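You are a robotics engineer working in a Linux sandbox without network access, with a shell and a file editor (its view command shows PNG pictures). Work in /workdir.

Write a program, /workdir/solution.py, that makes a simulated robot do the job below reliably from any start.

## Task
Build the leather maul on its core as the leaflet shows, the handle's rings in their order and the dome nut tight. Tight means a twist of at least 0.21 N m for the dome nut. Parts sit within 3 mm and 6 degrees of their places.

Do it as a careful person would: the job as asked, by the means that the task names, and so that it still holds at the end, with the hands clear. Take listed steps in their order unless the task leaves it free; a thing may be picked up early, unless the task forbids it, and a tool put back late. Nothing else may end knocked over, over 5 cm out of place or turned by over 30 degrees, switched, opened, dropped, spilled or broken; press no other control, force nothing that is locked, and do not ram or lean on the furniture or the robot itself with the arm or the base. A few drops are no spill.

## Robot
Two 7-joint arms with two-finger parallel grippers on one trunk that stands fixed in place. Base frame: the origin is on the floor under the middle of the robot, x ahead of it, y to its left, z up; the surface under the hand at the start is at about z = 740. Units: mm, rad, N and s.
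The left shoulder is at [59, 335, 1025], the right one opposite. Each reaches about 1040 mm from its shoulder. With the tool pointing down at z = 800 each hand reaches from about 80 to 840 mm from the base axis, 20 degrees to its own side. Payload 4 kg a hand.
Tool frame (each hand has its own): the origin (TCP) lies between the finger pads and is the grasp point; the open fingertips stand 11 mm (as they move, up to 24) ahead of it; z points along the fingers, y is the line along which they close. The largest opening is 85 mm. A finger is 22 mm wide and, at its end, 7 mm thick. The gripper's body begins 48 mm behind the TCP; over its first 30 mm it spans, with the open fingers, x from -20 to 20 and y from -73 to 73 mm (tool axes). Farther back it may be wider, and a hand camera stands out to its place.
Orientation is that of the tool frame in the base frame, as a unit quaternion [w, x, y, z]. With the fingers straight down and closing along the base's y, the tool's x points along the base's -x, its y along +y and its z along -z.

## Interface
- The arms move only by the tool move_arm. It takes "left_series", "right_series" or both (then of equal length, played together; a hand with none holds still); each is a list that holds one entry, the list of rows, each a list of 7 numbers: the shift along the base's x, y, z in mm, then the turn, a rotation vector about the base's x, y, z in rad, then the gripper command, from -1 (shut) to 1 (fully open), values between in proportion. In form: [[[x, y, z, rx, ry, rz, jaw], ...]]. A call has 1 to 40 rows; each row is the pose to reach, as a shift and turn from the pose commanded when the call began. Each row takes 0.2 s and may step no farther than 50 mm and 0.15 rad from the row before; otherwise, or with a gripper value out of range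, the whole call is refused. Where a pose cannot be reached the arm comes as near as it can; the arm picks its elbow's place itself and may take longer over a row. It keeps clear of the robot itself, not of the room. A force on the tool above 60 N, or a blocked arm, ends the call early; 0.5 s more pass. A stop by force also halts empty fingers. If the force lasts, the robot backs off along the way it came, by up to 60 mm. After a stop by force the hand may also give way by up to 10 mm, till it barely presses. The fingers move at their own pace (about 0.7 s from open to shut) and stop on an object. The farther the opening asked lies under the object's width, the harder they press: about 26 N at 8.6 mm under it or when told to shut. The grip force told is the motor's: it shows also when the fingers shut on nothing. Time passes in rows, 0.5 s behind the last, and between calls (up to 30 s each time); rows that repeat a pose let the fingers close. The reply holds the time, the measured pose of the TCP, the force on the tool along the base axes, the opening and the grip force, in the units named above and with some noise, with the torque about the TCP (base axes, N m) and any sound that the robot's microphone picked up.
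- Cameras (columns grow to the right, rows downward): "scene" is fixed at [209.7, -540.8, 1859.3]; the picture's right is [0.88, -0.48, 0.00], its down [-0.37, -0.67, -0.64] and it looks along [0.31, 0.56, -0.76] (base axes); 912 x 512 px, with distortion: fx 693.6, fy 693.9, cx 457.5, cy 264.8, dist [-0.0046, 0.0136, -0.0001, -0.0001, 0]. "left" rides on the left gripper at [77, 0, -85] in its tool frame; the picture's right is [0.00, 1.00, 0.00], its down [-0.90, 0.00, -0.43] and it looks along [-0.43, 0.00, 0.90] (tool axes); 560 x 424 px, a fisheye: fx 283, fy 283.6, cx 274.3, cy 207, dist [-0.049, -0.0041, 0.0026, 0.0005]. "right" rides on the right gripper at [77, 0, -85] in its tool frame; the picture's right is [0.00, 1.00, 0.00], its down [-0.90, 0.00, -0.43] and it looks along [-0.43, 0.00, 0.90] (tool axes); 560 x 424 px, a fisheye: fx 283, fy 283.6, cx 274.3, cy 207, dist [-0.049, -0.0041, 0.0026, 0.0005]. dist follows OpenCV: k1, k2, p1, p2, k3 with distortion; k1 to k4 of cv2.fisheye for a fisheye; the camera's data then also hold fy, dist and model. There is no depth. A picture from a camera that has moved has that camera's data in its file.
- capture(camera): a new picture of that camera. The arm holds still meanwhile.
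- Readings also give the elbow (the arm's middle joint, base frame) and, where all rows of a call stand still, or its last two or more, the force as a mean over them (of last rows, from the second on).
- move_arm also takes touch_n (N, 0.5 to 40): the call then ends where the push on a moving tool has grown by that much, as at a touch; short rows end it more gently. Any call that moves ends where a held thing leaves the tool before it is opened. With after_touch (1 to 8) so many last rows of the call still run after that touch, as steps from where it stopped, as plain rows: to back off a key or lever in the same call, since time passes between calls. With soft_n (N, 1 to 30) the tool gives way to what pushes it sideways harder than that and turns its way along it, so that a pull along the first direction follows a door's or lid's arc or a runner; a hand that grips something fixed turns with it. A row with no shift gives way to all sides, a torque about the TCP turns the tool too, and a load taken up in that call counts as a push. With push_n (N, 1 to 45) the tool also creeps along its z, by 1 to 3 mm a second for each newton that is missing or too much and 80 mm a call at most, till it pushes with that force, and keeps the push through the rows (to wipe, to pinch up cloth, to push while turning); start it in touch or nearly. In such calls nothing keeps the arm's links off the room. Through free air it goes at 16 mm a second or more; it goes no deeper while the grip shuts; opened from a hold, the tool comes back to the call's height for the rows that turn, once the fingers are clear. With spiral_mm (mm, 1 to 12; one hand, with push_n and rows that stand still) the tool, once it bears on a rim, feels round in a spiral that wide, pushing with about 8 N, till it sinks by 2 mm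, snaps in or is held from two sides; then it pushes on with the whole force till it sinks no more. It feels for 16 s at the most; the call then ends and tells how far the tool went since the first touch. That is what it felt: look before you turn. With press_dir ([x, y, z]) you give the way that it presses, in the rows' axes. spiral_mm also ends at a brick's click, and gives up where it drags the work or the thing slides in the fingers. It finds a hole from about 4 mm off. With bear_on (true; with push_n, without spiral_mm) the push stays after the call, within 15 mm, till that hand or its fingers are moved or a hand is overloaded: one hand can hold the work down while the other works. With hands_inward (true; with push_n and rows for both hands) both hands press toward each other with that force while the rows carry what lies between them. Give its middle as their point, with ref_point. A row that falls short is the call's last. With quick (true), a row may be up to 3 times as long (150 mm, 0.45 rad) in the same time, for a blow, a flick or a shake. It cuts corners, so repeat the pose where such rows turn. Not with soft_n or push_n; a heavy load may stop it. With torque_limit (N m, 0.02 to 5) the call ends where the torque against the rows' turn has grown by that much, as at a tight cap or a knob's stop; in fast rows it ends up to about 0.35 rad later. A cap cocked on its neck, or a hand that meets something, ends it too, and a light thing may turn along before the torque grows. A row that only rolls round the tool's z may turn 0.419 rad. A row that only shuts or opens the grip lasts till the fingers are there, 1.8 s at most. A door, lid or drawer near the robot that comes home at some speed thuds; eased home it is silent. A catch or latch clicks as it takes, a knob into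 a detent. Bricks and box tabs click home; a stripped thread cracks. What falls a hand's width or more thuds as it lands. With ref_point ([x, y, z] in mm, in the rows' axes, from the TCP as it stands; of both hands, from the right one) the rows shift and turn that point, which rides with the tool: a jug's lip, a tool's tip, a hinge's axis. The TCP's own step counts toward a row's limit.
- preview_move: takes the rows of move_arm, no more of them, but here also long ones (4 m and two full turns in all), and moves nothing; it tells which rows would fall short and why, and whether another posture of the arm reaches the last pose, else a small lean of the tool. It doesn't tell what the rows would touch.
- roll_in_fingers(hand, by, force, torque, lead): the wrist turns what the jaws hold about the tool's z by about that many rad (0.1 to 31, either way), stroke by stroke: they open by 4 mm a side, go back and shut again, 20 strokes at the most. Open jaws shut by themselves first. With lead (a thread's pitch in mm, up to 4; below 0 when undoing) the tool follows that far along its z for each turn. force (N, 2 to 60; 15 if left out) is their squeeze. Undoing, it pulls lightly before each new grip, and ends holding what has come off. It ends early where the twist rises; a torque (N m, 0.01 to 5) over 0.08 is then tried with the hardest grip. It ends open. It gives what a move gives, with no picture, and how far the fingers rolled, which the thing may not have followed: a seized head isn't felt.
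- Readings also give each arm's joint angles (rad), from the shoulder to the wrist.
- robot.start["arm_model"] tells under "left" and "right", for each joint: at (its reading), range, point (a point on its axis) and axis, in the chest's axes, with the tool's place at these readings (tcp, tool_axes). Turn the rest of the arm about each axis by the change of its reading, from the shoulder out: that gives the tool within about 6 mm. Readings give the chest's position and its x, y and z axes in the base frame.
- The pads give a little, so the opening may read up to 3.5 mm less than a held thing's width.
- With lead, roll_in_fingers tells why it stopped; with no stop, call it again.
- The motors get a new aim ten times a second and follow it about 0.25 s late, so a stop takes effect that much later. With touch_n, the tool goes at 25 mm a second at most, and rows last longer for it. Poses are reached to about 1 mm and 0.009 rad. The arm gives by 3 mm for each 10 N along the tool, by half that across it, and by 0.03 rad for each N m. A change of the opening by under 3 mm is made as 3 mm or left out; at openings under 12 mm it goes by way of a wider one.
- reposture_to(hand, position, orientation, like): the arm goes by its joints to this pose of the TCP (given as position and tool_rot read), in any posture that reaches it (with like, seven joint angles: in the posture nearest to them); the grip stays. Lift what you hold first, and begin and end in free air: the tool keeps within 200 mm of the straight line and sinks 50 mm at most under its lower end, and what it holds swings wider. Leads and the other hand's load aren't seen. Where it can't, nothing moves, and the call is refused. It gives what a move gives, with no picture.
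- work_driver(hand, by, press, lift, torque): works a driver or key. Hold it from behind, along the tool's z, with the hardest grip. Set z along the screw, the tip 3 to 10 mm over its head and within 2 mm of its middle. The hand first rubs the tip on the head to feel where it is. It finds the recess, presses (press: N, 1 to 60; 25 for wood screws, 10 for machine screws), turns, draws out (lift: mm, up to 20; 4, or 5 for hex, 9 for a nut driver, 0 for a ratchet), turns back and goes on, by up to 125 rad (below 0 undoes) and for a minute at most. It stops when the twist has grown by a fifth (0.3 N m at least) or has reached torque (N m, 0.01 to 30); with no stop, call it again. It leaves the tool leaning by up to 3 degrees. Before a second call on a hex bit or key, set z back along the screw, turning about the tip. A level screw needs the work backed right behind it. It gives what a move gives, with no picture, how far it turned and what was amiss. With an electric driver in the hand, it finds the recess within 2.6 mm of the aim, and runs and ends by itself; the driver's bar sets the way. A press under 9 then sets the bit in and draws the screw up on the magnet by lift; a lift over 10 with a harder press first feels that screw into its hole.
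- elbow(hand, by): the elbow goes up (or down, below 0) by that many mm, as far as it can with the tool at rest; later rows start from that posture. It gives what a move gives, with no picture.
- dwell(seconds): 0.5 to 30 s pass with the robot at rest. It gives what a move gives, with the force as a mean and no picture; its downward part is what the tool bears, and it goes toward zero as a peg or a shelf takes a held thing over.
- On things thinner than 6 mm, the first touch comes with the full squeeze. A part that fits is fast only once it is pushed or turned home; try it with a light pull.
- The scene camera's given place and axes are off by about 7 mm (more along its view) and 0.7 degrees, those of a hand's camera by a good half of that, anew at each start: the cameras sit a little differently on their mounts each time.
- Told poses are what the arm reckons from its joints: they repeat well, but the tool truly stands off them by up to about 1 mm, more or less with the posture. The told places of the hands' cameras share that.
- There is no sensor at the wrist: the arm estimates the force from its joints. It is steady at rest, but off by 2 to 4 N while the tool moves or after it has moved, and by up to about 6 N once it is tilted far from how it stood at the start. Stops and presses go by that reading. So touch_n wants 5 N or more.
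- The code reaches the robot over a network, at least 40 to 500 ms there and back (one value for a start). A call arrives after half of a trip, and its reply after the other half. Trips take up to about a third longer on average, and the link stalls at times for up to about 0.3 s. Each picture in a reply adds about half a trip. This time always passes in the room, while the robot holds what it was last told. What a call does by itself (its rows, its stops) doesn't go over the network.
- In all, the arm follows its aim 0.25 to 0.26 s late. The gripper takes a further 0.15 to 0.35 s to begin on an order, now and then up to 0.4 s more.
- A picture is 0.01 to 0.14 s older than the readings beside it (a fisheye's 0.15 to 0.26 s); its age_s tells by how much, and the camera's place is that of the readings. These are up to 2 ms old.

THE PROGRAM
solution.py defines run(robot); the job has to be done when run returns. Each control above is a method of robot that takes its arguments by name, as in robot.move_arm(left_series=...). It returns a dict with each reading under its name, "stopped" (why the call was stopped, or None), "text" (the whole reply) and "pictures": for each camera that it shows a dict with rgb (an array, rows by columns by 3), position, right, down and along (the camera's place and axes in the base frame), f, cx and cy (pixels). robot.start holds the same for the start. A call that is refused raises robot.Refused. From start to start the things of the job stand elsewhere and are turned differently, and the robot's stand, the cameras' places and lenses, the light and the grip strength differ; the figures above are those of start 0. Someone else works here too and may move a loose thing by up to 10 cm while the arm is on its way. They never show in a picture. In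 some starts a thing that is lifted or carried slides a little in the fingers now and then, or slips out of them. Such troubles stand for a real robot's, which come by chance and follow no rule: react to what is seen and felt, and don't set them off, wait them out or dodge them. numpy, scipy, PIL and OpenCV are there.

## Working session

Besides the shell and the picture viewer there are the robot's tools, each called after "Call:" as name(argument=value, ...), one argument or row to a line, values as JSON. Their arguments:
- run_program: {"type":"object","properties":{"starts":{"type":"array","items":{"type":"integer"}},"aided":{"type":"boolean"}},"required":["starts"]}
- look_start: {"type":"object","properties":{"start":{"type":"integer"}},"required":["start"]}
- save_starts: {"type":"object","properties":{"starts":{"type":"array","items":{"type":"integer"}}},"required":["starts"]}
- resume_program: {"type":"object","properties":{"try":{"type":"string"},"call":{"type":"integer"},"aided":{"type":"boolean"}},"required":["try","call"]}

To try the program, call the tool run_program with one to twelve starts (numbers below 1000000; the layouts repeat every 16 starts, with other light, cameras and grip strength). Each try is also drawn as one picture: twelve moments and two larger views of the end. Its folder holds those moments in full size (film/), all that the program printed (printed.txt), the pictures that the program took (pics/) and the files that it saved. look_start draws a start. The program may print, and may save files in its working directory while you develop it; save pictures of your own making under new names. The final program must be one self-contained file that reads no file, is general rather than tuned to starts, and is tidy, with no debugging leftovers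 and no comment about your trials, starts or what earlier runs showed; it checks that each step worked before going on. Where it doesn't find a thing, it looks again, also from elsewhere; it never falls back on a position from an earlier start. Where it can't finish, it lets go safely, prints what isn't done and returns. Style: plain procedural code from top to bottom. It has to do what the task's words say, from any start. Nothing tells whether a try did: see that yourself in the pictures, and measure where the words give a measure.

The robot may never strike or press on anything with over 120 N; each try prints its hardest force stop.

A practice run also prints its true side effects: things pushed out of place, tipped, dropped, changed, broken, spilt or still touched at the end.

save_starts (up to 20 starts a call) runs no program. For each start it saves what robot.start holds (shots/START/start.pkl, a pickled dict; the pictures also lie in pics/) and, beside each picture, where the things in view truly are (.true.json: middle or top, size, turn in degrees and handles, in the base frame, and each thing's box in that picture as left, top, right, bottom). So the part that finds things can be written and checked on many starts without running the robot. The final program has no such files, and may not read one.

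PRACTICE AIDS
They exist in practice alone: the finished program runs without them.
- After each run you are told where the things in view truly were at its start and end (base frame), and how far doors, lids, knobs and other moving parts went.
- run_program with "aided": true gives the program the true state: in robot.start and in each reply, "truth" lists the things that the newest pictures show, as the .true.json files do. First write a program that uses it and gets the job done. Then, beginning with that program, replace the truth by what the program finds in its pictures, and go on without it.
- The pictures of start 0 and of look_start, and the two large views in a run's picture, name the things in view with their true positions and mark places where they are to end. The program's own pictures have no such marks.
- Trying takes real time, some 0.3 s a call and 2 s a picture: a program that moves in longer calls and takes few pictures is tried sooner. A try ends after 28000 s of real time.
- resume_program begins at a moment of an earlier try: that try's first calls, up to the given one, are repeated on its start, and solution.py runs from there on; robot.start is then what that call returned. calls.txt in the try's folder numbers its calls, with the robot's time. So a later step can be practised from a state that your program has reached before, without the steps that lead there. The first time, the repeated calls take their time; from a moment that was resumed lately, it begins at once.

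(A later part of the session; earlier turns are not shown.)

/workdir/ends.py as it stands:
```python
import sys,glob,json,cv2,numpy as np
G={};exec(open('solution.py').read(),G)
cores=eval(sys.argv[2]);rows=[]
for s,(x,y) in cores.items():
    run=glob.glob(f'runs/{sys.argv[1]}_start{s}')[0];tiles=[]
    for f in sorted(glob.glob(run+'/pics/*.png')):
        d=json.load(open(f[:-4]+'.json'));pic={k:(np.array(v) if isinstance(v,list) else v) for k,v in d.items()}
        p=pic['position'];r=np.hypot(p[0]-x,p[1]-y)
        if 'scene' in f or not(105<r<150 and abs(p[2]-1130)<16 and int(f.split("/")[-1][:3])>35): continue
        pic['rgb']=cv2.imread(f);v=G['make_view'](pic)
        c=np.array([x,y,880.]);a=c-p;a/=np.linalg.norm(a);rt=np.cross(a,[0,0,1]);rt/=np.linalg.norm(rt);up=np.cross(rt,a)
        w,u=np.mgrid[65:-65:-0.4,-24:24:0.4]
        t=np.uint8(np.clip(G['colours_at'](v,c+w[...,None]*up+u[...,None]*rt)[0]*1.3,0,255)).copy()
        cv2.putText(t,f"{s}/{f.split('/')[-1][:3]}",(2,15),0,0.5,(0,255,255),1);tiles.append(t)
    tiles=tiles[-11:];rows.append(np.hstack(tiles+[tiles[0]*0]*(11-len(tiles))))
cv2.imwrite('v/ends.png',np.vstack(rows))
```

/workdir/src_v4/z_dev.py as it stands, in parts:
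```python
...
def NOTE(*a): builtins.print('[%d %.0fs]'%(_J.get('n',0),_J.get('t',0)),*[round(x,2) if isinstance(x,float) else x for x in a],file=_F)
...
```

View /workdir/v/ends.png

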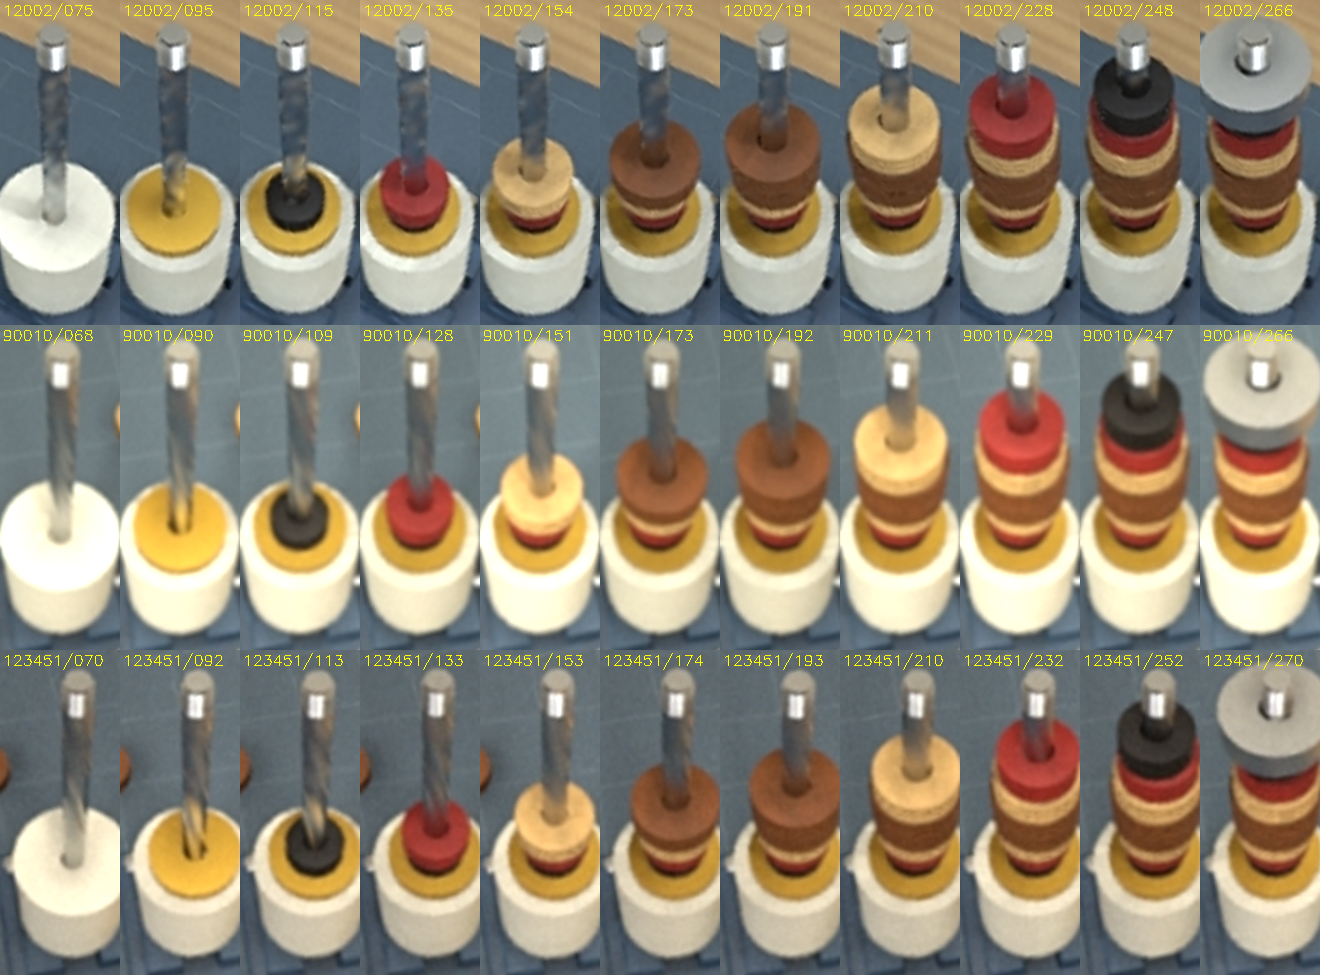

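Call:
run_program(
  starts=[300000,310001,320013,330014,340015,350002,360005,370006,380009,390011,400012,410003],
)

```text
start 300000: the program ran to its end; ended at 1038 s after 362 calls; force stops 0; side effects: none; picture: runs/034_start300000/film.png
truly, at the start (base frame, mm): nylon maul head middle [826.0, 240.0, 772.0], turned -132.0 degrees; brass guard middle [546.0, 33.0, 744.0], turned 29.0 degrees; black leather ring middle [675.0, -24.0, 746.0], turned -68.0 degrees; red leather ring middle [508.0, 134.0, 746.0], turned 125.0 degrees; beige leather ring middle [420.0, 353.0, 746.0], turned -65.0 degrees; brown leather ring middle [521.0, 207.0, 746.0], turned -165.0 degrees; brown leather ring middle [792.0, 157.0, 746.0], turned 58.0 degrees; beige leather ring middle [536.0, 370.0, 746.0], turned 82.0 degrees; red leather ring middle [428.0, 40.0, 746.0], turned 102.0 degrees; black leather ring middle [732.0, 200.0, 746.0], turned 27.0 degrees; steel pommel middle [711.0, 117.0, 746.0], turned -19.0 degrees; dome nut middle [623.0, 44.0, 751.0], turned 148.0 degrees; brass k type middle [488.0, -120.0, 751.0], turned -90.0 degrees; brass i type middle [488.0, -175.0, 751.0], turned -90.0 degrees; brass r type middle [568.0, -120.0, 751.0], turned -90.0 degrees; end stop middle [488.0, -268.0, 747.0], turned -90.0 degrees
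truly, at the end (base frame, mm): nylon maul head middle [638.0, 170.0, 806.0], turned -139.0 degrees; brass guard middle [638.0, 170.0, 842.0], turned 35.0 degrees; black leather ring middle [639.0, 170.0, 935.0], turned -99.0 degrees; red leather ring middle [638.0, 170.0, 864.0], turned 81.0 degrees; beige leather ring middle [638.0, 170.0, 911.0], turned 163.0 degrees; brown leather ring middle [638.0, 169.0, 888.0], turned -69.0 degrees; brown leather ring middle [638.0, 170.0, 900.0], turned 78.0 degrees; beige leather ring middle [638.0, 170.0, 876.0], turned -12.0 degrees; red leather ring middle [638.0, 170.0, 923.0], turned 48.0 degrees; black leather ring middle [638.0, 170.0, 852.0], turned 122.0 degrees; steel pommel middle [638.0, 170.0, 947.0], turned 4.0 degrees; dome nut middle [638.0, 170.0, 965.0], turned -10.0 degrees; brass k type middle [488.0, -120.0, 751.0], turned -90.0 degrees; brass r type middle [568.0, -120.0, 751.0], turned -90.0 degrees
Setback: the beige part has slipped.
Setback: the beige part has slipped.
Setback: the fingers missed the brown part.
Setback: the beige part is not to be seen.
The maul is built and its nut is tight.

start 310001: the program ran to its end; ended at 800 s after 277 calls; force stops 0; side effects: none; picture: runs/034_start310001/film.png
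truly, at the start (base frame, mm): nylon maul head middle [442.0, 355.0, 772.0], turned -150.0 degrees; brass guard middle [479.0, 22.0, 744.0], turned -149.0 degrees; black leather ring middle [607.0, 48.0, 746.0], turned -8.0 degrees; red leather ring middle [490.0, 244.0, 746.0], turned 132.0 degrees; beige leather ring middle [663.0, 286.0, 746.0], turned 143.0 degrees; brown leather ring middle [429.0, -66.0, 746.0], turned -43.0 degrees; brown leather ring middle [519.0, 297.0, 746.0], turned -91.0 degrees; beige leather ring middle [480.0, 85.0, 746.0], turned 12.0 degrees; red leather ring middle [412.0, 237.0, 746.0], turned 141.0 degrees; black leather ring middle [692.0, 10.0, 746.0], turned -158.0 degrees; steel pommel middle [717.0, 158.0, 746.0], turned 64.0 degrees; dome nut middle [557.0, 21.0, 751.0], turned 100.0 degrees; brass k type middle [438.0, -120.0, 751.0], turned -90.0 degrees; brass r type middle [518.0, -120.0, 751.0], turned -90.0 degrees; brass i type middle [438.0, -175.0, 751.0], turned -90.0 degrees; brass w type middle [598.0, -120.0, 751.0], turned -90.0 degrees
truly, at the end (base frame, mm): nylon maul head middle [588.0, 170.0, 806.0], turned 109.0 degrees; brass guard middle [588.0, 170.0, 842.0], turned -171.0 degrees; brown leather ring middle [588.0, 170.0, 900.0], turned -113.0 degrees; brown leather ring middle [588.0, 170.0, 888.0], turned -145.0 degrees; beige leather ring middle [588.0, 170.0, 912.0], turned 9.0 degrees; steel pommel middle [588.0, 170.0, 947.0], turned 48.0 degrees; dome nut middle [588.0, 170.0, 965.0], turned -34.0 degrees; collar middle [403.0, -628.0, 748.0], turned 110.0 degrees; brass k type middle [438.0, -120.0, 751.0], turned -90.0 degrees; brass r type middle [518.0, -120.0, 751.0], turned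 -90.0 degrees
Setback: the arm did not get through (stopped in row 10 (left hand): the held thing left the tool; the commanded pose is now the measured one).
The maul is built and its nut is tight.

start 320013: the program ran to its end; ended at 754 s after 256 calls; force stops 0; side effects: none; picture: runs/034_start320013/film.png
truly, at the start (base frame, mm): nylon maul head middle [710.0, 422.0, 772.0], turned 179.0 degrees; brass guard middle [653.0, 45.0, 744.0], turned -121.0 degrees; black leather ring middle [605.0, 116.0, 746.0], turned -147.0 degrees; red leather ring middle [659.0, 346.0, 746.0], turned 5.0 degrees; beige leather ring middle [574.0, 352.0, 746.0], turned -156.0 degrees; brown leather ring middle [414.0, 25.0, 746.0], turned -59.0 degrees; brown leather ring middle [743.0, 349.0, 746.0], turned -48.0 degrees; beige leather ring middle [537.0, 423.0, 746.0], turned -53.0 degrees; red leather ring middle [517.0, 275.0, 746.0], turned -146.0 degrees; black leather ring middle [531.0, 163.0, 746.0], turned -136.0 degrees; steel pommel middle [444.0, 150.0, 746.0], turned 179.0 degrees; dome nut middle [516.0, 220.0, 751.0], turned 174.0 degrees; brass k type middle [488.0, -70.0, 751.0], turned -90.0 degrees; brass i type middle [488.0, -125.0, 751.0], turned -90.0 degrees; brass r type middle [568.0, -70.0, 751.0], turned -90.0 degrees
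truly, at the end (base frame, mm): nylon maul head middle [638.0, 220.0, 806.0], turned 160.0 degrees; brass guard middle [639.0, 220.0, 842.0], turned -105.0 degrees; black leather ring middle [638.0, 220.0, 935.0], turned -136.0 degrees; red leather ring middle [637.0, 220.0, 924.0], turned -7.0 degrees; beige leather ring middle [638.0, 220.0, 876.0], turned 149.0 degrees; brown leather ring middle [638.0, 220.0, 900.0], turned -90.0 degrees; brown leather ring middle [638.0, 219.0, 888.0], turned -62.0 degrees; beige leather ring middle [637.0, 220.0, 912.0], turned -125.0 degrees; red leather ring middle [638.0, 220.0, 864.0], turned 149.0 degrees; black leather ring middle [638.0, 220.0, 852.0], turned -177.0 degrees; steel pommel middle [638.0, 219.0, 947.0], turned 114.0 degrees; dome nut middle [638.0, 220.0, 965.0], turned 64.0 degrees; brass k type middle [488.0, -70.0, 751.0], turned -90.0 degrees; brass r type middle [568.0, -70.0, 751.0], turned -90.0 degrees
The maul is built and its nut is tight.

start 330014: the program ran to its end; ended at 767 s after 255 calls; force stops 0; side effects: none; picture: runs/034_start330014/film.png
truly, at the start (base frame, mm): nylon maul head middle [590.0, 271.0, 772.0], turned -89.0 degrees; brass guard middle [373.0, 241.0, 744.0], turned 104.0 degrees; black leather ring middle [712.0, 130.0, 746.0], turned 41.0 degrees; red leather ring middle [633.0, 118.0, 746.0], turned 92.0 degrees; beige leather ring middle [414.0, 419.0, 746.0], turned 19.0 degrees; brown leather ring middle [459.0, -10.0, 746.0], turned 47.0 degrees; brown leather ring middle [464.0, 337.0, 746.0], turned -89.0 degrees; beige leather ring middle [543.0, 66.0, 746.0], turned 84.0 degrees; red leather ring middle [574.0, -48.0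, 746.0], turned -18.0 degrees; black leather ring middle [443.0, 216.0, 746.0], turned 121.0 degrees; steel pommel middle [635.0, 17.0, 746.0], turned -119.0 degrees; dome nut middle [329.0, 132.0, 751.0], turned 142.0 degrees; brass k type middle [388.0, -120.0, 751.0], turned -90.0 degrees; brass r type middle [468.0, -120.0, 751.0], turned -90.0 degrees; brass i type middle [388.0, -175.0, 751.0], turned -90.0 degrees; brass w type middle [548.0, -120.0, 751.0], turned -90.0 degrees
truly, at the end (base frame, mm): nylon maul head middle [538.0, 169.0, 806.0], turned 7.0 degrees; brass guard middle [538.0, 170.0, 842.0], turned -2.0 degrees; beige leather ring middle [538.0, 170.0, 911.0], turned -84.0 degrees; brown leather ring middle [538.0, 170.0, 900.0], turned 79.0 degrees; brown leather ring middle [538.0, 170.0, 888.0], turned -156.0 degrees; steel pommel middle [538.0, 170.0, 947.0], turned -67.0 degrees; dome nut middle [538.0, 170.0, 965.0], turned -50.0 degrees; collar middle [353.0, -628.0, 748.0], turned 110.0 degrees; brass k type middle [388.0, -120.0, 751.0], turned -90.0 degrees; brass r type middle [468.0, -120.0, 751.0], turned -90.0 degrees; purse middle [431.0, -628.0, 749.0], turned -86.0 degrees
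The maul is built and its nut is tight.

start 340015: the program ran to its end; ended at 840 s after 258 calls; force stops 0; side effects: none; picture: runs/034_start340015/film.png
truly, at the start (base frame, mm): nylon maul head middle [610.0, -173.0, 772.0], turned -60.0 degrees; brass guard middle [645.0, -256.0, 744.0], turned -99.0 degrees; black leather ring middle [557.0, -393.0, 746.0], turned 56.0 degrees; red leather ring middle [792.0, -346.0, 746.0], turned -92.0 degrees; beige leather ring middle [876.0, -358.0, 746.0], turned -159.0 degrees; brown leather ring middle [776.0, -204.0, 746.0], turned 80.0 degrees; brown leather ring middle [589.0, -543.0, 746.0], turned -97.0 degrees; beige leather ring middle [849.0, -250.0, 746.0], turned -59.0 degrees; red leather ring middle [650.0, -490.0, 746.0], turned -151.0 degrees; black leather ring middle [573.0, -281.0, 746.0], turned 103.0 degrees; steel pommel middle [522.0, -431.0, 746.0], turned -50.0 degrees; dome nut middle [534.0, -317.0, 751.0], turned -3.0 degrees; brass i type middle [327.0, -504.0, 751.0], turned -135.0 degrees; brass k type middle [366.0, -465.0, 751.0], turned -135.0 degrees; brass r type middle [423.0, -522.0, 751.0], turned -135.0 degrees; end stop middle [262.0, -570.0, 747.0], turned -135.0 degrees
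truly, at the end (base frame, mm): nylon maul head middle [678.0, -366.0, 806.0], turned -83.0 degrees; brass guard middle [678.0, -366.0, 842.0], turned -112.0 degrees; black leather ring middle [677.0, -366.0, 852.0], turned 8.0 degrees; red leather ring middle [678.0, -366.0, 864.0], turned -124.0 degrees; beige leather ring middle [677.0, -366.0, 911.0], turned -148.0 degrees; brown leather ring middle [677.0, -367.0, 888.0], turned 64.0 degrees; brown leather ring middle [677.0, -366.0, 900.0], turned -88.0 degrees; red leather ring middle [678.0, -367.0, 923.0], turned -137.0 degrees; black leather ring middle [678.0, -367.0, 935.0], turned 58.0 degrees; steel pommel middle [678.0, -367.0, 947.0], turned -100.0 degrees; dome nut middle [677.0, -366.0, 965.0], turned -127.0 degrees; brass k type middle [366.0, -465.0, 751.0], turned -135.0 degrees; brass r type middle [423.0, -522.0, 751.0], turned -135.0 degrees; brass w type middle [479.0, -578.0, 751.0], turned -135.0 degrees
The maul is built and its nut is tight.

start 350002: the program ran to its end; ended at 820 s after 288 calls; force stops 0; side effects: none; picture: runs/034_start350002/film.png
truly, at the start (base frame, mm): nylon maul head middle [682.0, 266.0, 772.0], turned -89.0 degrees; brass guard middle [431.0, 115.0, 744.0], turned 24.0 degrees; black leather ring middle [725.0, 94.0, 746.0], turned -56.0 degrees; red leather ring middle [464.0, 429.0, 746.0], turned -82.0 degrees; beige leather ring middle [626.0, 33.0, 746.0], turned -52.0 degrees; brown leather ring middle [431.0, 34.0, 746.0], turned -157.0 degrees; brown leather ring middle [489.0, 339.0, 746.0], turned -96.0 degrees; beige leather ring middle [457.0, 191.0, 746.0], turned 24.0 degrees; red leather ring middle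 [398.0, 179.0, 746.0], turned 158.0 degrees; black leather ring middle [540.0, 125.0, 746.0], turned -137.0 degrees; steel pommel middle [663.0, 121.0, 746.0], turned -154.0 degrees; dome nut middle [656.0, 190.0, 751.0], turned -37.0 degrees; brass k type middle [438.0, -70.0, 751.0], turned -90.0 degrees; brass r type middle [518.0, -70.0, 751.0], turned -90.0 degrees; brass i type middle [438.0, -125.0, 751.0], turned -90.0 degrees; brass w type middle [598.0, -70.0, 751.0], turned -90.0 degrees
truly, at the end (base frame, mm): nylon maul head middle [588.0, 220.0, 806.0], turned -47.0 degrees; brass guard middle [588.0, 220.0, 842.0], turned -17.0 degrees; beige leather ring middle [588.0, 220.0, 911.0], turned -66.0 degrees; brown leather ring middle [588.0, 220.0, 900.0], turned -170.0 degrees; red leather ring middle [588.0, 220.0, 923.0], turned 127.0 degrees; steel pommel middle [588.0, 220.0, 947.0], turned -176.0 degrees; dome nut middle [588.0, 220.0, 965.0], turned -107.0 degrees; brass k type middle [438.0, -70.0, 751.0], turned -90.0 degrees; collar middle [403.0, -578.0, 748.0], turned 110.0 degrees; brass r type middle [518.0, -70.0, 751.0], turned -90.0 degrees
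Setback: the fingers missed the red part.
The maul is built and its nut is tight.

start 360005: the program ran to its end; ended at 821 s after 280 calls; force stops 0; side effects: none; picture: runs/034_start360005/film.png
truly, at the start (base frame, mm): nylon maul head middle [587.0, 363.0, 772.0], turned -27.0 degrees; brass guard middle [681.0, 408.0, 744.0], turned 156.0 degrees; black leather ring middle [598.0, 88.0, 746.0], turned -112.0 degrees; red leather ring middle [743.0, 210.0, 746.0], turned -1.0 degrees; beige leather ring middle [437.0, 134.0, 746.0], turned -151.0 degrees; brown leather ring middle [469.0, 203.0, 746.0], turned -102.0 degrees; brown leather ring middle [535.0, 107.0, 746.0], turned 45.0 degrees; beige leather ring middle [516.0, -31.0, 746.0], turned 153.0 degrees; red leather ring middle [797.0, 191.0, 746.0], turned -155.0 degrees; black leather ring middle [715.0, 149.0, 746.0], turned -164.0 degrees; steel pommel middle [700.0, 294.0, 746.0], turned -158.0 degrees; dome nut middle [761.0, 25.0, 751.0], turned -92.0 degrees; brass k type middle [488.0, -120.0, 751.0], turned -90.0 degrees; brass i type middle [488.0, -175.0, 751.0], turned -90.0 degrees; brass r type middle [568.0, -120.0, 751.0], turned -90.0 degrees
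truly, at the end (base frame, mm): nylon maul head middle [638.0, 170.0, 806.0], turned -74.0 degrees; brass guard middle [638.0, 170.0, 842.0], turned 134.0 degrees; black leather ring middle [638.0, 170.0, 852.0], turned 174.0 degrees; red leather ring middle [638.0, 170.0, 864.0], turned 75.0 degrees; beige leather ring middle [638.0, 170.0, 876.0], turned 139.0 degrees; brown leather ring middle [639.0, 170.0, 900.0], turned 179.0 degrees; brown leather ring middle [638.0, 170.0, 888.0], turned 17.0 degrees; beige leather ring middle [638.0, 170.0, 912.0], turned 174.0 degrees; red leather ring middle [638.0, 169.0, 923.0], turned -169.0 degrees; black leather ring middle [639.0, 170.0, 935.0], turned -133.0 degrees; steel pommel middle [638.0, 170.0, 947.0], turned -169.0 degrees; dome nut middle [638.0, 170.0, 965.0], turned 156.0 degrees; brass k type middle [488.0, -120.0, 751.0], turned -90.0 degrees; brass r type middle [568.0, -120.0, 751.0], turned -90.0 degrees
The maul is built and its nut is tight.

start 370006: the program ran to its end; ended at 920 s after 294 calls; force stops 0; side effects: none; picture: runs/034_start370006/film.png
truly, at the start (base frame, mm): nylon maul head middle [517.0, 292.0, 772.0], turned 152.0 degrees; brass guard middle [761.0, 340.0, 744.0], turned 180.0 degrees; black leather ring middle [738.0, 174.0, 746.0], turned 27.0 degrees; red leather ring middle [544.0, 223.0, 746.0], turned -10.0 degrees; beige leather ring middle [584.0, 64.0, 746.0], turned -143.0 degrees; brown leather ring middle [630.0, 339.0, 746.0], turned 128.0 degrees; brown leather ring middle [489.0, 84.0, 746.0], turned -138.0 degrees; beige leather ring middle [542.0, 152.0, 746.0], turned 86.0 degrees; red leather ring middle [452.0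, 159.0, 746.0], turned 91.0 degrees; black leather ring middle [425.0, 262.0, 746.0], turned 110.0 degrees; steel pommel middle [742.0, -2.0, 746.0], turned 128.0 degrees; dome nut middle [781.0, 229.0, 751.0], turned 140.0 degrees; brass k type middle [488.0, -120.0, 751.0], turned -90.0 degrees; brass i type middle [488.0, -175.0, 751.0], turned -90.0 degrees; brass r type middle [568.0, -120.0, 751.0], turned -90.0 degrees; end stop middle [488.0, -268.0, 747.0], turned -90.0 degrees
truly, at the end (base frame, mm): nylon maul head middle [638.0, 170.0, 806.0], turned 78.0 degrees; steel pommel middle [638.0, 171.0, 947.0], turned 129.0 degrees; dome nut middle [638.0, 170.0, 965.0], turned 19.0 degrees; brass k type middle [488.0, -120.0, 751.0], turned -90.0 degrees; brass r type middle [568.0, -120.0, 751.0], turned -90.0 degrees
Setback: the fingers missed the black part.
The maul is built and its nut is tight.

start 380009: the program ran to its end; ended at 808 s after 277 calls; force stops 0; side effects: none; picture: runs/034_start380009/film.png
truly, at the start (base frame, mm): nylon maul head middle [579.0, 400.0, 772.0], turned 153.0 degrees; brass guard middle [679.0, 101.0, 744.0], turned 94.0 degrees; black leather ring middle [414.0, 362.0, 746.0], turned -21.0 degrees; red leather ring middle [353.0, 164.0, 746.0], turned 122.0 degrees; beige leather ring middle [595.0, 45.0, 746.0], turned 43.0 degrees; brown leather ring middle [489.0, 378.0, 746.0], turned 78.0 degrees; brown leather ring middle [514.0, 127.0, 746.0], turned -119.0 degrees; beige leather ring middle [463.0, 202.0, 746.0], turned 134.0 degrees; red leather ring middle [376.0, 220.0, 746.0], turned -104.0 degrees; black leather ring middle [652.0, 210.0, 746.0], turned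 -32.0 degrees; steel pommel middle [438.0, 16.0, 746.0], turned 104.0 degrees; dome nut middle [422.0, 129.0, 751.0], turned -112.0 degrees; brass k type middle [388.0, -70.0, 751.0], turned -90.0 degrees; brass r type middle [468.0, -70.0, 751.0], turned -90.0 degrees; brass i type middle [388.0, -125.0, 751.0], turned -90.0 degrees; brass w type middle [548.0, -70.0, 751.0], turned -90.0 degrees
truly, at the end (base frame, mm): nylon maul head middle [538.0, 220.0, 806.0], turned 144.0 degrees; brass guard middle [537.0, 220.0, 842.0], turned 90.0 degrees; black leather ring middle [539.0, 220.0, 935.0], turned -117.0 degrees; red leather ring middle [538.0, 219.0, 924.0], turned 61.0 degrees; beige leather ring middle [537.0, 220.0, 912.0], turned 49.0 degrees; brown leather ring middle [538.0, 220.0, 888.0], turned 18.0 degrees; brown leather ring middle [539.0, 220.0, 900.0], turned -127.0 degrees; beige leather ring middle [538.0, 220.0, 876.0], turned 120.0 degrees; red leather ring middle [538.0, 220.0, 864.0], turned -178.0 degrees; black leather ring middle [538.0, 219.0, 852.0], turned -84.0 degrees; steel pommel middle [538.0, 220.0, 947.0], turned 122.0 degrees; dome nut middle [538.0, 220.0, 965.0], turned 134.0 degrees; collar middle [353.0, -578.0, 748.0], turned 110.0 degrees; brass k type middle [388.0, -70.0, 751.0], turned -90.0 degrees; order box right front ear middle [380.0, -727.0, 741.0], turned to -0.0 degrees (shut 90.0, open 0.0); purse middle [431.0, -578.0, 749.0], turned -86.0 degrees
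truly, parts that move: order box right front ear turns from 90 (shut) to 0 (open) degrees: -0 at the start, -0 to -0 on the way, -0 at the end
Setback: the fingers missed the guard part.
The maul is built and its nut is tight.

start 390011: the program ran to its end; ended at 823 s after 271 calls; force stops 0; side effects: none; picture: runs/034_start390011/film.png
truly, at the start (base frame, mm): nylon maul head middle [482.0, 557.0, 772.0], turned -93.0 degrees; brass guard middle [618.0, 152.0, 744.0], turned 142.0 degrees; black leather ring middle [653.0, 261.0, 746.0], turned 76.0 degrees; red leather ring middle [652.0, 418.0, 746.0], turned -149.0 degrees; beige leather ring middle [335.0, 144.0, 746.0], turned -35.0 degrees; brown leather ring middle [501.0, 430.0, 746.0], turned -38.0 degrees; brown leather ring middle [486.0, 114.0, 746.0], turned -94.0 degrees; beige leather ring middle [580.0, 252.0, 746.0], turned 172.0 degrees; red leather ring middle [429.0, 253.0, 746.0], turned 11.0 degrees; black leather ring middle [620.0, 311.0, 746.0], turned 132.0 degrees; steel pommel middle [410.0, 358.0, 746.0], turned -47.0 degrees; dome nut middle [494.0, 172.0, 751.0], turned 51.0 degrees; brass k type middle [388.0, 30.0, 751.0], turned -90.0 degrees; brass i type middle [388.0, -25.0, 751.0], turned -90.0 degrees; brass r type middle [468.0, 30.0, 751.0], turned -90.0 degrees; end stop middle [388.0, -118.0, 747.0], turned -90.0 degrees
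truly, at the end (base frame, mm): nylon maul head middle [538.0, 321.0, 806.0], turned -121.0 degrees; brass guard middle [538.0, 321.0, 842.0], turned -145.0 degrees; black leather ring middle [538.0, 320.0, 935.0], turned 92.0 degrees; red leather ring middle [538.0, 319.0, 924.0], turned -153.0 degrees; beige leather ring middle [538.0, 320.0, 912.0], turned -83.0 degrees; steel pommel middle [538.0, 320.0, 947.0], turned -103.0 degrees; dome nut middle [538.0, 320.0, 965.0], turned -39.0 degrees; order box right front ear middle [380.0, -627.0, 741.0], turned to -0.0 degrees (shut 90.0, open 0.0); collar middle [353.0, -478.0, 748.0], turned 110.0 degrees
truly, parts that move: order box right front ear turns from 90 (shut) to 0 (open) degrees: -0 at the start, -0 to -0 on the way, -0 at the end
Setback: the fingers missed the red part.
The maul is built and its nut is tight.

start 400012: the program ran to its end; ended at 750 s after 250 calls; force stops 0; side effects: none; picture: runs/034_start400012/film.png
truly, at the start (base frame, mm): nylon maul head middle [547.0, 382.0, 772.0], turned 145.0 degrees; brass guard middle [603.0, -49.0, 744.0], turned 45.0 degrees; black leather ring middle [515.0, 221.0, 746.0], turned -39.0 degrees; red leather ring middle [639.0, 33.0, 746.0], turned -108.0 degrees; beige leather ring middle [695.0, 272.0, 746.0], turned -85.0 degrees; brown leather ring middle [485.0, -59.0, 746.0], turned 40.0 degrees; brown leather ring middle [485.0, 119.0, 746.0], turned 138.0 degrees; beige leather ring middle [635.0, 415.0, 746.0], turned 39.0 degrees; red leather ring middle [756.0, 122.0, 746.0], turned 144.0 degrees; black leather ring middle [764.0, -38.0, 746.0], turned -145.0 degrees; steel pommel middle [767.0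, 241.0, 746.0], turned 122.0 degrees; dome nut middle [535.0, 18.0, 751.0], turned -151.0 degrees; brass k type middle [488.0, -120.0, 751.0], turned -90.0 degrees; brass i type middle [488.0, -175.0, 751.0], turned -90.0 degrees; brass r type middle [568.0, -120.0, 751.0], turned -90.0 degrees; end stop middle [488.0, -268.0, 747.0], turned -90.0 degrees
truly, at the end (base frame, mm): nylon maul head middle [638.0, 169.0, 806.0], turned 76.0 degrees; brass guard middle [638.0, 170.0, 842.0], turned 80.0 degrees; black leather ring middle [639.0, 170.0, 852.0], turned -101.0 degrees; red leather ring middle [638.0, 170.0, 923.0], turned -100.0 degrees; beige leather ring middle [638.0, 170.0, 876.0], turned -104.0 degrees; brown leather ring middle [638.0, 170.0, 900.0], turned 109.0 degrees; brown leather ring middle [638.0, 170.0, 888.0], turned 88.0 degrees; beige leather ring middle [638.0, 170.0, 912.0], turned 5.0 degrees; red leather ring middle [637.0, 170.0, 864.0], turned 137.0 degrees; black leather ring middle [638.0, 170.0, 935.0], turned -126.0 degrees; steel pommel middle [638.0, 170.0, 947.0], turned 123.0 degrees; dome nut middle [638.0, 170.0, 965.0], turned 109.0 degrees; brass k type middle [488.0, -120.0, 751.0], turned -90.0 degrees; brass r type middle [568.0, -120.0, 751.0], turned -90.0 degrees
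The maul is built and its nut is tight.

start 410003: the program ran to its end; ended at 827 s after 256 calls; force stops 0; side effects: none; picture: runs/034_start410003/film.png
truly, at the start (base frame, mm): nylon maul head middle [515.0, 231.0, 772.0], turned 27.0 degrees; brass guard middle [674.0, 262.0, 744.0], turned -113.0 degrees; black leather ring middle [649.0, 140.0, 746.0], turned 130.0 degrees; red leather ring middle [493.0, 304.0, 746.0], turned -107.0 degrees; beige leather ring middle [750.0, 216.0, 746.0], turned -121.0 degrees; brown leather ring middle [600.0, 212.0, 746.0], turned 32.0 degrees; brown leather ring middle [750.0, 352.0, 746.0], turned 165.0 degrees; beige leather ring middle [482.0, 509.0, 746.0], turned 151.0 degrees; red leather ring middle [400.0, 562.0, 746.0], turned 158.0 degrees; black leather ring middle [432.0, 248.0, 746.0], turned 74.0 degrees; steel pommel middle [448.0, 420.0, 746.0], turned 66.0 degrees; dome nut middle [407.0, 108.0, 751.0], turned -129.0 degrees; brass i type middle [438.0, -25.0, 751.0], turned -90.0 degrees; brass k type middle [438.0, 30.0, 751.0], turned -90.0 degrees; end stop middle [438.0, -118.0, 747.0], turned -90.0 degrees; brass r type middle [518.0, 30.0, 751.0], turned -90.0 degrees
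truly, at the end (base frame, mm): nylon maul head middle [588.0, 320.0, 806.0], turned -4.0 degrees; brass guard middle [588.0, 319.0, 842.0], turned -138.0 degrees; black leather ring middle [588.0, 320.0, 935.0], turned 169.0 degrees; red leather ring middle [588.0, 320.0, 864.0], turned -154.0 degrees; beige leather ring middle [588.0, 320.0, 876.0], turned -93.0 degrees; brown leather ring middle [588.0, 320.0, 888.0], turned 46.0 degrees; brown leather ring middle [588.0, 319.0, 900.0], turned -177.0 degrees; beige leather ring middle [588.0, 320.0, 912.0], turned 80.0 degrees; red leather ring middle [588.0, 320.0, 923.0], turned 53.0 degrees; black leather ring middle [588.0, 320.0, 852.0], turned 5.0 degrees; steel pommel middle [588.0, 320.0, 947.0], turned -29.0 degrees; dome nut middle [588.0, 320.0, 965.0], turned 163.0 degrees; brass k type middle [438.0, 30.0, 751.0], turned -90.0 degrees; brass r type middle [518.0, 30.0, 751.0], turned -90.0 degrees
The maul is built and its nut is tight.
```

```bash
cd /workdir; rm -f v/ends.png; sed -i 's/65:-65:-0.4,-24:24:0.4/65:-65:-0.6,-24:24:0.55/' ends.py; python ends.py 034 "{310001:(588,170),330014:(538,170),340015:(678,-366),350002:(588,220),370006:(638,170),390011:(538,320)}"; cat runs/033_*/printed.txt runs/034_*/printed.txt | sed -E 's/(guard|black|red|beige|brown|head|nut|pommel) part/X/; s/row [0-9]+/row N/' | cut -c1-110 | sort | uniq -c; md5sum solution.py runs/034_start410003/solution.py runs/033_start5001/solution.py; grep -c "NOTE\|truth\|open(" solution.py
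```

```text
      1 Not finished: the X is not to be seen.  Still to fit: black, pommel, nut.
      1 Setback: the X does not go on the core.
      4 Setback: the X has slipped.
      9 Setback: the X is not to be seen.
      2 Setback: the arm did not get through (stopped in row N (left hand): the held thing left the tool; the commande
      9 Setback: the fingers missed the X.
     23 The maul is built and its nut is tight.
b1a21b9acb12dbe9f0642972dd6f1372  solution.py
b1a21b9acb12dbe9f0642972dd6f1372  runs/034_start410003/solution.py
b1a21b9acb12dbe9f0642972dd6f1372  runs/033_start5001/solution.py
0
```

View /workdir/v/ends.png

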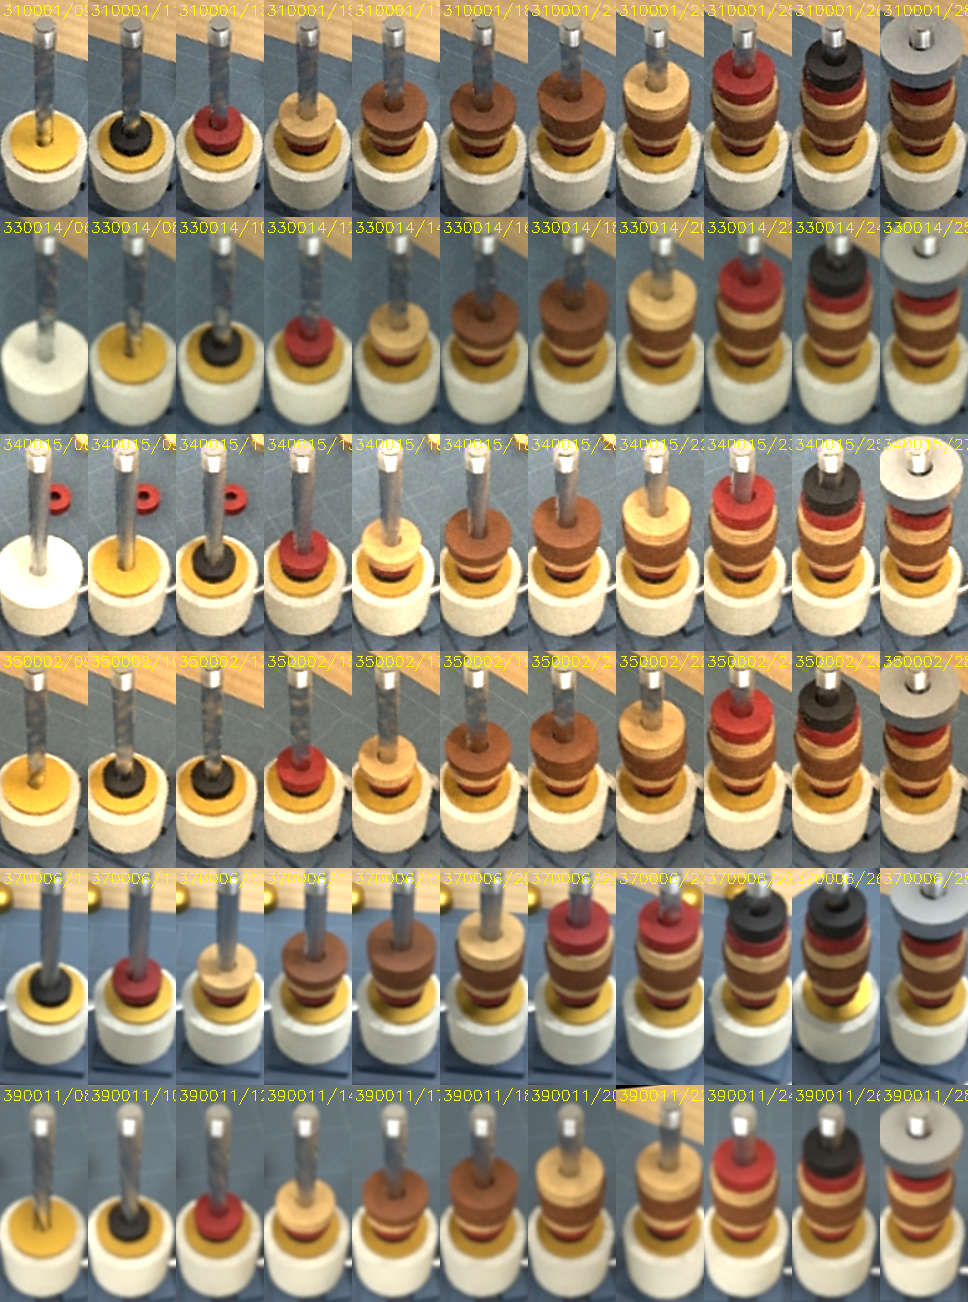

